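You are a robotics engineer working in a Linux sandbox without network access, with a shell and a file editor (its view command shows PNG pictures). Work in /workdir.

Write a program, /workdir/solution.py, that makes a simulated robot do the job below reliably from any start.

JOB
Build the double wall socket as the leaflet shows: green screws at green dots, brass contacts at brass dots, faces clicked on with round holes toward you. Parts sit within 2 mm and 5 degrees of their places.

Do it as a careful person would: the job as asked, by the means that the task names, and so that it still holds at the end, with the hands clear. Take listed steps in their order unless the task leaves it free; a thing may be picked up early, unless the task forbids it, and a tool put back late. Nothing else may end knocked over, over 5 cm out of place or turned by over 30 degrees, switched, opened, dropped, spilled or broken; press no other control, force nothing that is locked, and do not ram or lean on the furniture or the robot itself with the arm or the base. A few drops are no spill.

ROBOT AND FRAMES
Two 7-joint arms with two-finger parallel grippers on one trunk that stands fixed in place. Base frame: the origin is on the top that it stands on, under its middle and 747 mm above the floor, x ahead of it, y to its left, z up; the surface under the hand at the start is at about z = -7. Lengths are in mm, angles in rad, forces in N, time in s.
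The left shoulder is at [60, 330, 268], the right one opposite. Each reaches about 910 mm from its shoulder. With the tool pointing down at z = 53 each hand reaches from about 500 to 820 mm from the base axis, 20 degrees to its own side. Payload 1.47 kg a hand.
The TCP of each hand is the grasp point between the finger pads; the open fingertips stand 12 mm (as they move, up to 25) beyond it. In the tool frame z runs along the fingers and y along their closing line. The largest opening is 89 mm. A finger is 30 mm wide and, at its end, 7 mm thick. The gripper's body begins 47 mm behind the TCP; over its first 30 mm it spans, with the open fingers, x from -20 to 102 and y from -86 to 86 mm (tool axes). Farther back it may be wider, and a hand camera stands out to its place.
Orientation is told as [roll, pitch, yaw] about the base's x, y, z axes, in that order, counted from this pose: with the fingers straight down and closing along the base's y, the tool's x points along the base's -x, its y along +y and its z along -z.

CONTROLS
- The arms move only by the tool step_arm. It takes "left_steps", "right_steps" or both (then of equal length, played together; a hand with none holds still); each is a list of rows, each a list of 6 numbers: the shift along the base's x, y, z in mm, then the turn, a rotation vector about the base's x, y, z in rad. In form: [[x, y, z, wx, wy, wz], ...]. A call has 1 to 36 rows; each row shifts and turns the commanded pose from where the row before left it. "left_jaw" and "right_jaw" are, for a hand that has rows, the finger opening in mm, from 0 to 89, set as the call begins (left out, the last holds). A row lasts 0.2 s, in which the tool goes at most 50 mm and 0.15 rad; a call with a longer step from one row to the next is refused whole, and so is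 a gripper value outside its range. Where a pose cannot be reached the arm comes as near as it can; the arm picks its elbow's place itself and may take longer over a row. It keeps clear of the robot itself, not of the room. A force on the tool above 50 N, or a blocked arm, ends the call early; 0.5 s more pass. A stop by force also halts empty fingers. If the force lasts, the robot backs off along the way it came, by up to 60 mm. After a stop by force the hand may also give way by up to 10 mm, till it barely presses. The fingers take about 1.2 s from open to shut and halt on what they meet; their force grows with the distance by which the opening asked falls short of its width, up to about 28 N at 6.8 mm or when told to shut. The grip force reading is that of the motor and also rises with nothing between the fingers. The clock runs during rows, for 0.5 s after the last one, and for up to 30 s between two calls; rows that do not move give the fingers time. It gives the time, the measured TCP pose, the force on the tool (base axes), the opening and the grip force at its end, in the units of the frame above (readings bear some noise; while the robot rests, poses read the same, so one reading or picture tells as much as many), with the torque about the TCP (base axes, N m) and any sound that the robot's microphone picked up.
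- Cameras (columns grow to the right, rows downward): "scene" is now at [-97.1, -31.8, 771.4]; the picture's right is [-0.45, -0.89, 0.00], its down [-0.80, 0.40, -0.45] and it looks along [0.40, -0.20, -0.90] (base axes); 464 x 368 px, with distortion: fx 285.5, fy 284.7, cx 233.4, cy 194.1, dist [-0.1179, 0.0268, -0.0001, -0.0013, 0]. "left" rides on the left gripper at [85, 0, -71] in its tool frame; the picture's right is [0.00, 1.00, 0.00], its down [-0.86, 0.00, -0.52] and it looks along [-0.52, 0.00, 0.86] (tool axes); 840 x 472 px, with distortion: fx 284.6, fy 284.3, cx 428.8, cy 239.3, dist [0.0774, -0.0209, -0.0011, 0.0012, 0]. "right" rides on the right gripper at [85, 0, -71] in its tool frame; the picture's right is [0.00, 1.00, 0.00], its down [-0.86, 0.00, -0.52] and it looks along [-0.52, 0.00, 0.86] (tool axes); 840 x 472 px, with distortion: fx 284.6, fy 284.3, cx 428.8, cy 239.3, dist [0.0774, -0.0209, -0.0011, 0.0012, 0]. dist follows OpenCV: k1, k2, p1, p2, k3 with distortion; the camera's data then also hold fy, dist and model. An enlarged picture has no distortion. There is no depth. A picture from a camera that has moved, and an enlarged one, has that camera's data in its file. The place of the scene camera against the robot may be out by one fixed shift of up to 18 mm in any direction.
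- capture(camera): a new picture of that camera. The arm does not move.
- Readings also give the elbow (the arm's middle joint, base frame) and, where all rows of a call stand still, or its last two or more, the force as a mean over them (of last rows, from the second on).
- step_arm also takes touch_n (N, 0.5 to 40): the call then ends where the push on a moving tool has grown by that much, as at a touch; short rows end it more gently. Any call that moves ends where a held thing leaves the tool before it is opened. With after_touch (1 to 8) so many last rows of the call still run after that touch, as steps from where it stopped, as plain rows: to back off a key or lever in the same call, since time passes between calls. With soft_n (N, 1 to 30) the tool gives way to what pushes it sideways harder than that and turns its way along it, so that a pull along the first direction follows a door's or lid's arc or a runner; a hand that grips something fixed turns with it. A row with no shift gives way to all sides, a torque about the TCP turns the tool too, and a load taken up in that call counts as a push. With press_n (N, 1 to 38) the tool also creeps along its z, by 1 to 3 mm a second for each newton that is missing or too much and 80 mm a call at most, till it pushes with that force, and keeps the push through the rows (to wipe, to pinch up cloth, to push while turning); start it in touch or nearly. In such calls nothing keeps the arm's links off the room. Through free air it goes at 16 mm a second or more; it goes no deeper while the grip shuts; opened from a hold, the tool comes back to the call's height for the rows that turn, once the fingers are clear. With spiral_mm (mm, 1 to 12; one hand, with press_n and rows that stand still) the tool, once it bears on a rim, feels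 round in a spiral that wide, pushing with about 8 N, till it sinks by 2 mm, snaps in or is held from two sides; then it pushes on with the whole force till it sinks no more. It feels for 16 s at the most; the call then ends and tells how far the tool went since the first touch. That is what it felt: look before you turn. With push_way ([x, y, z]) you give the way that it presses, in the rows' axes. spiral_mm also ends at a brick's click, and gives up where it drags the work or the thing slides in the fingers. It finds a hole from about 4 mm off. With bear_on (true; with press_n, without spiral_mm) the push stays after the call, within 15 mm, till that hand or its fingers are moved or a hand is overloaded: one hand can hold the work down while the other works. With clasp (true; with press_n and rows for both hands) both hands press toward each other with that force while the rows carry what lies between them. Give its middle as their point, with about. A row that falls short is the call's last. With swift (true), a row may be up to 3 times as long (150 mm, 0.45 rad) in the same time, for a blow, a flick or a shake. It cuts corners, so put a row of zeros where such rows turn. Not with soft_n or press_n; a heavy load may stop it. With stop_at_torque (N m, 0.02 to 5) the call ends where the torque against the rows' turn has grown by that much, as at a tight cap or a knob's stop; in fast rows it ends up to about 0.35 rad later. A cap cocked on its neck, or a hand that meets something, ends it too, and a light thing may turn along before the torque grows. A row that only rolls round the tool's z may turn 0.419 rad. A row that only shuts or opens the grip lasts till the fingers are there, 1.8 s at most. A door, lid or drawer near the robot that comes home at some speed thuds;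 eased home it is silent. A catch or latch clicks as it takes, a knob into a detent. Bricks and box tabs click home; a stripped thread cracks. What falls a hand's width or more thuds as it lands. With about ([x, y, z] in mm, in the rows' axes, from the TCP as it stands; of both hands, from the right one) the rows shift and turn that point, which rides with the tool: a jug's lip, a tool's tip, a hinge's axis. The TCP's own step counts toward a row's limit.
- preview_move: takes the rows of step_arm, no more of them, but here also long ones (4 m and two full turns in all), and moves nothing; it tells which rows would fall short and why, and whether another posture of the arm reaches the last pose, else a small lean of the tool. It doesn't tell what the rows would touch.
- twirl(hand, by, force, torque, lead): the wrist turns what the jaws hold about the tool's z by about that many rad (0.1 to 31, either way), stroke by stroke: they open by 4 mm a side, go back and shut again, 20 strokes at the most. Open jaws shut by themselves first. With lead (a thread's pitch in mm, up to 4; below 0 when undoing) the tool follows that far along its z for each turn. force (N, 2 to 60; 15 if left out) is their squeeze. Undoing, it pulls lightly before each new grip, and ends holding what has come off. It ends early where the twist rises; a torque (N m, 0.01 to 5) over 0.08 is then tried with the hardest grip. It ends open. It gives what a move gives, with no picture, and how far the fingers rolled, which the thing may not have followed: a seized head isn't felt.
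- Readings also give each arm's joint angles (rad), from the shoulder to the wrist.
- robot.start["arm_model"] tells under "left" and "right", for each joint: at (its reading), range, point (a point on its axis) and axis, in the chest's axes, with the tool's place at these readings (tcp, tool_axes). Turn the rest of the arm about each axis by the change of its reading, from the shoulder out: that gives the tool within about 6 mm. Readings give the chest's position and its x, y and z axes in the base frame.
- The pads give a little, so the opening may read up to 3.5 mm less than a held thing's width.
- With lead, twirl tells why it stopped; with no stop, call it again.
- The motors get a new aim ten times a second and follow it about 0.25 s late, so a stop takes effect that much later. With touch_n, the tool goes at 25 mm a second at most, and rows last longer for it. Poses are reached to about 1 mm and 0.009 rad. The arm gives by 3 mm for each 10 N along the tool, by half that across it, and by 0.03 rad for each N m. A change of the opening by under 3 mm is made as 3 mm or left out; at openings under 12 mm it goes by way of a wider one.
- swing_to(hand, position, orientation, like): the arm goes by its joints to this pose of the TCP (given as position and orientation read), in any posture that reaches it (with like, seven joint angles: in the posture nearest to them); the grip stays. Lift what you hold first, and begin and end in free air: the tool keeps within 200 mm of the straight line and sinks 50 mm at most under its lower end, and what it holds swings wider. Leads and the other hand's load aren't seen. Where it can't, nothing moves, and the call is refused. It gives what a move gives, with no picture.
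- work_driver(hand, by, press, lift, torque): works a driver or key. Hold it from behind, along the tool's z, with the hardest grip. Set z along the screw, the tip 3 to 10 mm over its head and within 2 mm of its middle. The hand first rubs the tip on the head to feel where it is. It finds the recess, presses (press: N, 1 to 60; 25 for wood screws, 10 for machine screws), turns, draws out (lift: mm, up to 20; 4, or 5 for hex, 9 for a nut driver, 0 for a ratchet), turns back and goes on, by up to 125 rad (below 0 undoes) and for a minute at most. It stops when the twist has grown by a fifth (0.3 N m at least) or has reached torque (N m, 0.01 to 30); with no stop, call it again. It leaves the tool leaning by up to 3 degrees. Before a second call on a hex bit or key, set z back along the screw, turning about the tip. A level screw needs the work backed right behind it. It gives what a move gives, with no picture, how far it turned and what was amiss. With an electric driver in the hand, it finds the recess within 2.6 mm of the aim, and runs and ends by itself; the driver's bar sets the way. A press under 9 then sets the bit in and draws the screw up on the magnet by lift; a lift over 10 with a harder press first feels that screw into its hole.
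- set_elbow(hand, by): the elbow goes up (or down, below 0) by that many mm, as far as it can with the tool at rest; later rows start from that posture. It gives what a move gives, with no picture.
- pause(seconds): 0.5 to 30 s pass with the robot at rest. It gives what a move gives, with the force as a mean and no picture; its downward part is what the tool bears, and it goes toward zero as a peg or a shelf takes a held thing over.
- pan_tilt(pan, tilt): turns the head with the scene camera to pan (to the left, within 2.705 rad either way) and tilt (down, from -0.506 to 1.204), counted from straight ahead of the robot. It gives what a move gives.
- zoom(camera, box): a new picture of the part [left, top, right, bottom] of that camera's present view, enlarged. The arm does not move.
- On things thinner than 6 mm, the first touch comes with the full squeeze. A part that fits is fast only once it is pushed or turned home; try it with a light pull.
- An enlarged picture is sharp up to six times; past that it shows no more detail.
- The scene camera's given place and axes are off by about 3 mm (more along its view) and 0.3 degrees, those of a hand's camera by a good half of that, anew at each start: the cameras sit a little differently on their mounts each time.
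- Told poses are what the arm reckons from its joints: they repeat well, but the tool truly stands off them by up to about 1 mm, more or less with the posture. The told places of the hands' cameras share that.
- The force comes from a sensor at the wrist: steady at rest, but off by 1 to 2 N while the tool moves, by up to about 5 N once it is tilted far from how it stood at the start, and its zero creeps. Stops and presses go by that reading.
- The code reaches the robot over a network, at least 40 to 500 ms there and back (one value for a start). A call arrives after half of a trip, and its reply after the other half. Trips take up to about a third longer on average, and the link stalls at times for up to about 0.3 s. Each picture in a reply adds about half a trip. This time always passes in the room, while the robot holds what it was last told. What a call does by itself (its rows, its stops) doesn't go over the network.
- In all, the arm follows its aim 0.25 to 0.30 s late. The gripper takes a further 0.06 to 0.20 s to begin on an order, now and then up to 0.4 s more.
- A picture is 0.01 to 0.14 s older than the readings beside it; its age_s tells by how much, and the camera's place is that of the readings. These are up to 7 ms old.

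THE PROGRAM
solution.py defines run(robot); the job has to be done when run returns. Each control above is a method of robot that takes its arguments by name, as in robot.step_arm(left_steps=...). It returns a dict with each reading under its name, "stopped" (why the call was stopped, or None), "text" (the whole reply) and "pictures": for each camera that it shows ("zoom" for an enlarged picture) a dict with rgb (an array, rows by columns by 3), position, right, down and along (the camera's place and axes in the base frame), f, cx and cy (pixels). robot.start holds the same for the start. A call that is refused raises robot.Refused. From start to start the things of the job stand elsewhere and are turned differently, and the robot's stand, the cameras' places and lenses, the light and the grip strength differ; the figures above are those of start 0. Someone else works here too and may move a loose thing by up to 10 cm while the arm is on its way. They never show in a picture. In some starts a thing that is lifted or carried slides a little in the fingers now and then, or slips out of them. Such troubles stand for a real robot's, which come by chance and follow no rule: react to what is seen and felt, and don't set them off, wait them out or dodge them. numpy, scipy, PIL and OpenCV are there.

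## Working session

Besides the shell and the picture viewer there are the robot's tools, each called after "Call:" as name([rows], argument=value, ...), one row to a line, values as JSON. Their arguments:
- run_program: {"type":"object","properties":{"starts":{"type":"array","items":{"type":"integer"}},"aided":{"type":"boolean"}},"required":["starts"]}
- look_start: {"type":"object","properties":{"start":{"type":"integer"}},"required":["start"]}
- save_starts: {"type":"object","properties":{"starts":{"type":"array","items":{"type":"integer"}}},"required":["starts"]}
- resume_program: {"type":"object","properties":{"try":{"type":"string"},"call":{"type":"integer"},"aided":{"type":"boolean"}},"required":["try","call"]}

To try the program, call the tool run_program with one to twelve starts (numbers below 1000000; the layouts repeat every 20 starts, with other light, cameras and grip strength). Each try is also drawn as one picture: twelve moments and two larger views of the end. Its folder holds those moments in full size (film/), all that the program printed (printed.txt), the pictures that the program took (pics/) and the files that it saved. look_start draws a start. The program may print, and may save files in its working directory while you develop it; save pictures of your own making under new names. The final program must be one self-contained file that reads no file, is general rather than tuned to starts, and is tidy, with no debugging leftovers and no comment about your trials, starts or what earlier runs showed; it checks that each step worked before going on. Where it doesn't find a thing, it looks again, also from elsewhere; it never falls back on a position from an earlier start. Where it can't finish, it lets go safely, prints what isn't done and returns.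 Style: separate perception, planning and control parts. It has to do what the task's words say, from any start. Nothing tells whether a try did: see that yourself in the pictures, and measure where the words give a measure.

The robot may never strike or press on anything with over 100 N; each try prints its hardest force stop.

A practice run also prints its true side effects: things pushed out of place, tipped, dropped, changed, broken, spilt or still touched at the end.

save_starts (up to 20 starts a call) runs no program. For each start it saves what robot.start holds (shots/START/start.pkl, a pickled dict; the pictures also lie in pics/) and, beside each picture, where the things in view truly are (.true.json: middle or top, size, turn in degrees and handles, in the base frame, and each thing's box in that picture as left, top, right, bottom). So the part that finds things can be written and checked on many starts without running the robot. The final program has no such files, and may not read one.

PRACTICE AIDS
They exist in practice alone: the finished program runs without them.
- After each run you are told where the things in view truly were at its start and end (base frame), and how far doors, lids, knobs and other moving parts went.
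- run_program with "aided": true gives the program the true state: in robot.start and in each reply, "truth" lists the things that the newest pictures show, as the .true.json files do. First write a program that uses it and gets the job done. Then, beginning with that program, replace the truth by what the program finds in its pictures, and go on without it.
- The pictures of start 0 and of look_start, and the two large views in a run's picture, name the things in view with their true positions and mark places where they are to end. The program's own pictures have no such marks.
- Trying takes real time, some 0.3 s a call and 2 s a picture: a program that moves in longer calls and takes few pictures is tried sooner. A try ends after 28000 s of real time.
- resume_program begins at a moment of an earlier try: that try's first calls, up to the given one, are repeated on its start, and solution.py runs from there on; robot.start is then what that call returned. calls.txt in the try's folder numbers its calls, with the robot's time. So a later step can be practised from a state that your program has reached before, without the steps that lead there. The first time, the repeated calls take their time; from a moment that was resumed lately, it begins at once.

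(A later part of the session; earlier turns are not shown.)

View /workdir/runs/044_start154/film.png

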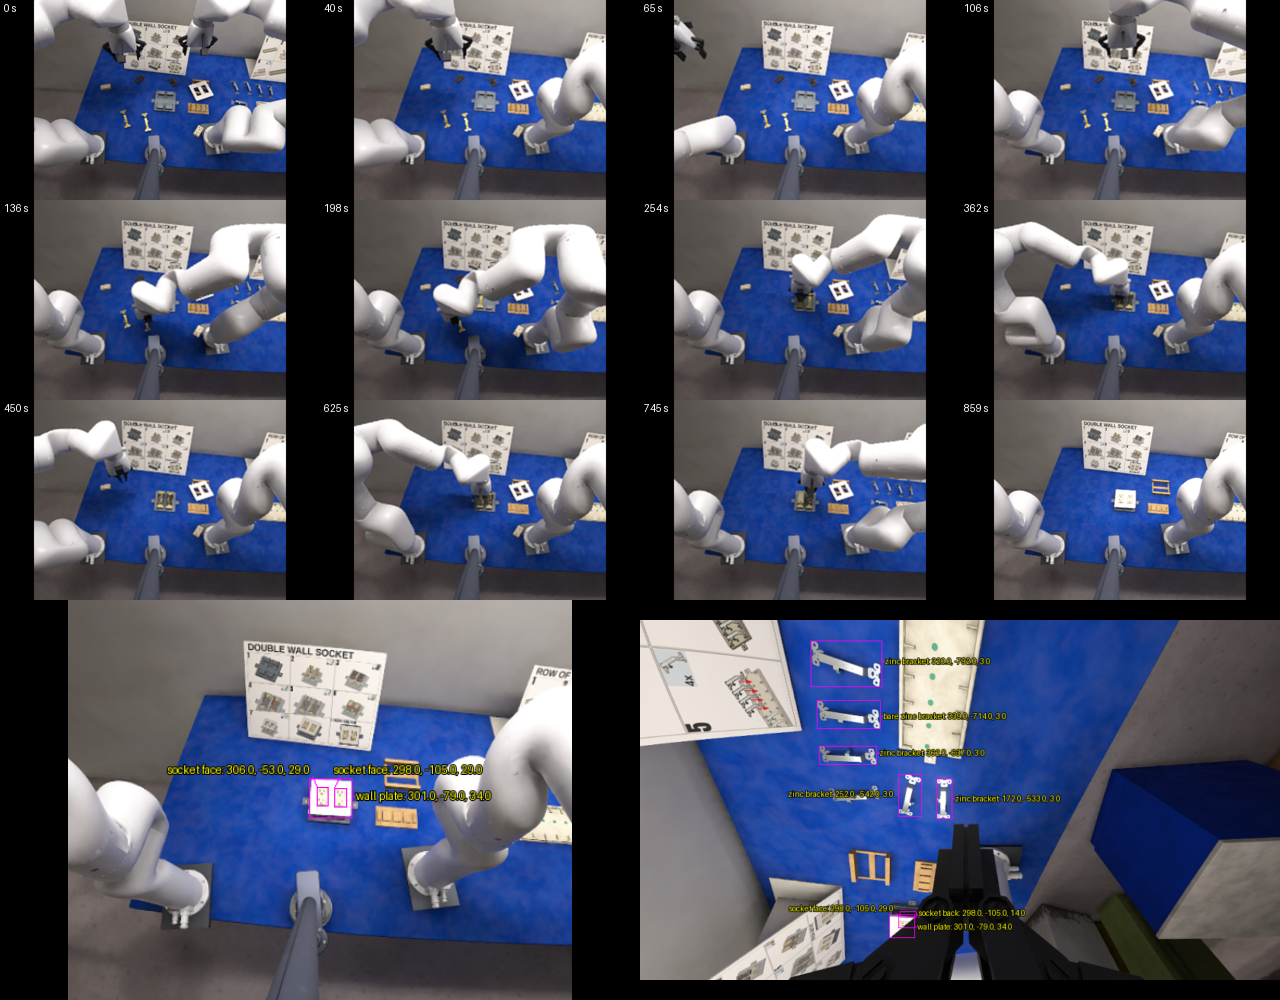

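```bash
cd /workdir; for d in runs/044_start15?; do echo "== $d $(md5sum < $d/solution.py)"; cut -c1-130 $d/printed.txt; done
```

```text
== runs/044_start150 d8755e1d19edabc11748be3de1c4e01d  -
Setback: stopped in row 12 (left hand): the held thing left the tool; the commanded pose is now the measured one.
The double wall socket is built.
== runs/044_start151 d8755e1d19edabc11748be3de1c4e01d  -
Setback: the right hand finds no way to a face.
Setback: the right hand finds no way to a face.
Setback: the right hand finds no way to a face.
Setback: a wall plate is no longer where it was.
The double wall socket is built.
== runs/044_start152 d8755e1d19edabc11748be3de1c4e01d  -
Setback: stopped in row 4 (left hand): the held thing left the tool; the commanded pose is now the measured one.
The double wall socket is built.
== runs/044_start153 d8755e1d19edabc11748be3de1c4e01d  -
Setback: the right hand finds no way to a bracket.
Setback: the right hand finds no way to a bracket.
Setback: stopped in row 4 (left hand): the held thing left the tool; the commanded pose is now the measured one.
Setback: a brass contact is no longer where it was.
Setback: a brass contact is no longer where it was.
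The double wall socket is built.
== runs/044_start154 d8755e1d19edabc11748be3de1c4e01d  -
Setback: a bracket is no longer where it was.
Setback: the left hand finds no way to a tinned contact.
Setback: stopped in row 33 (left hand): the held thing left the tool; the commanded pose is now the measured one.
Setback: stopped (right hand): the held thing left the tool; the commanded pose is now the measured one.
The double wall socket is built.
== runs/044_start155 d8755e1d19edabc11748be3de1c4e01d  -
The double wall socket is built.
== runs/044_start156 d8755e1d19edabc11748be3de1c4e01d  -
Setback: the right hand finds no way to a back.
Setback: the right hand finds no way to a back.
Setback: the right hand finds no way to a back.
Setback: stopped in row 4 (left hand): the held thing left the tool; the commanded pose is now the measured one.
The double wall socket is built.
== runs/044_start157 d8755e1d19edabc11748be3de1c4e01d  -
The double wall socket is built.
== runs/044_start158 d8755e1d19edabc11748be3de1c4e01d  -
Setback: a bracket is no longer where it was.
Setback: stopped in row 4 (right hand): the held thing left the tool; the commanded pose is now the measured one.
Setback: stopped in row 6 (left hand): the held thing left the tool; the commanded pose is now the measured one.
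The double wall socket is built.
== runs/044_start159 d8755e1d19edabc11748be3de1c4e01d  -
The double wall socket is built.
```

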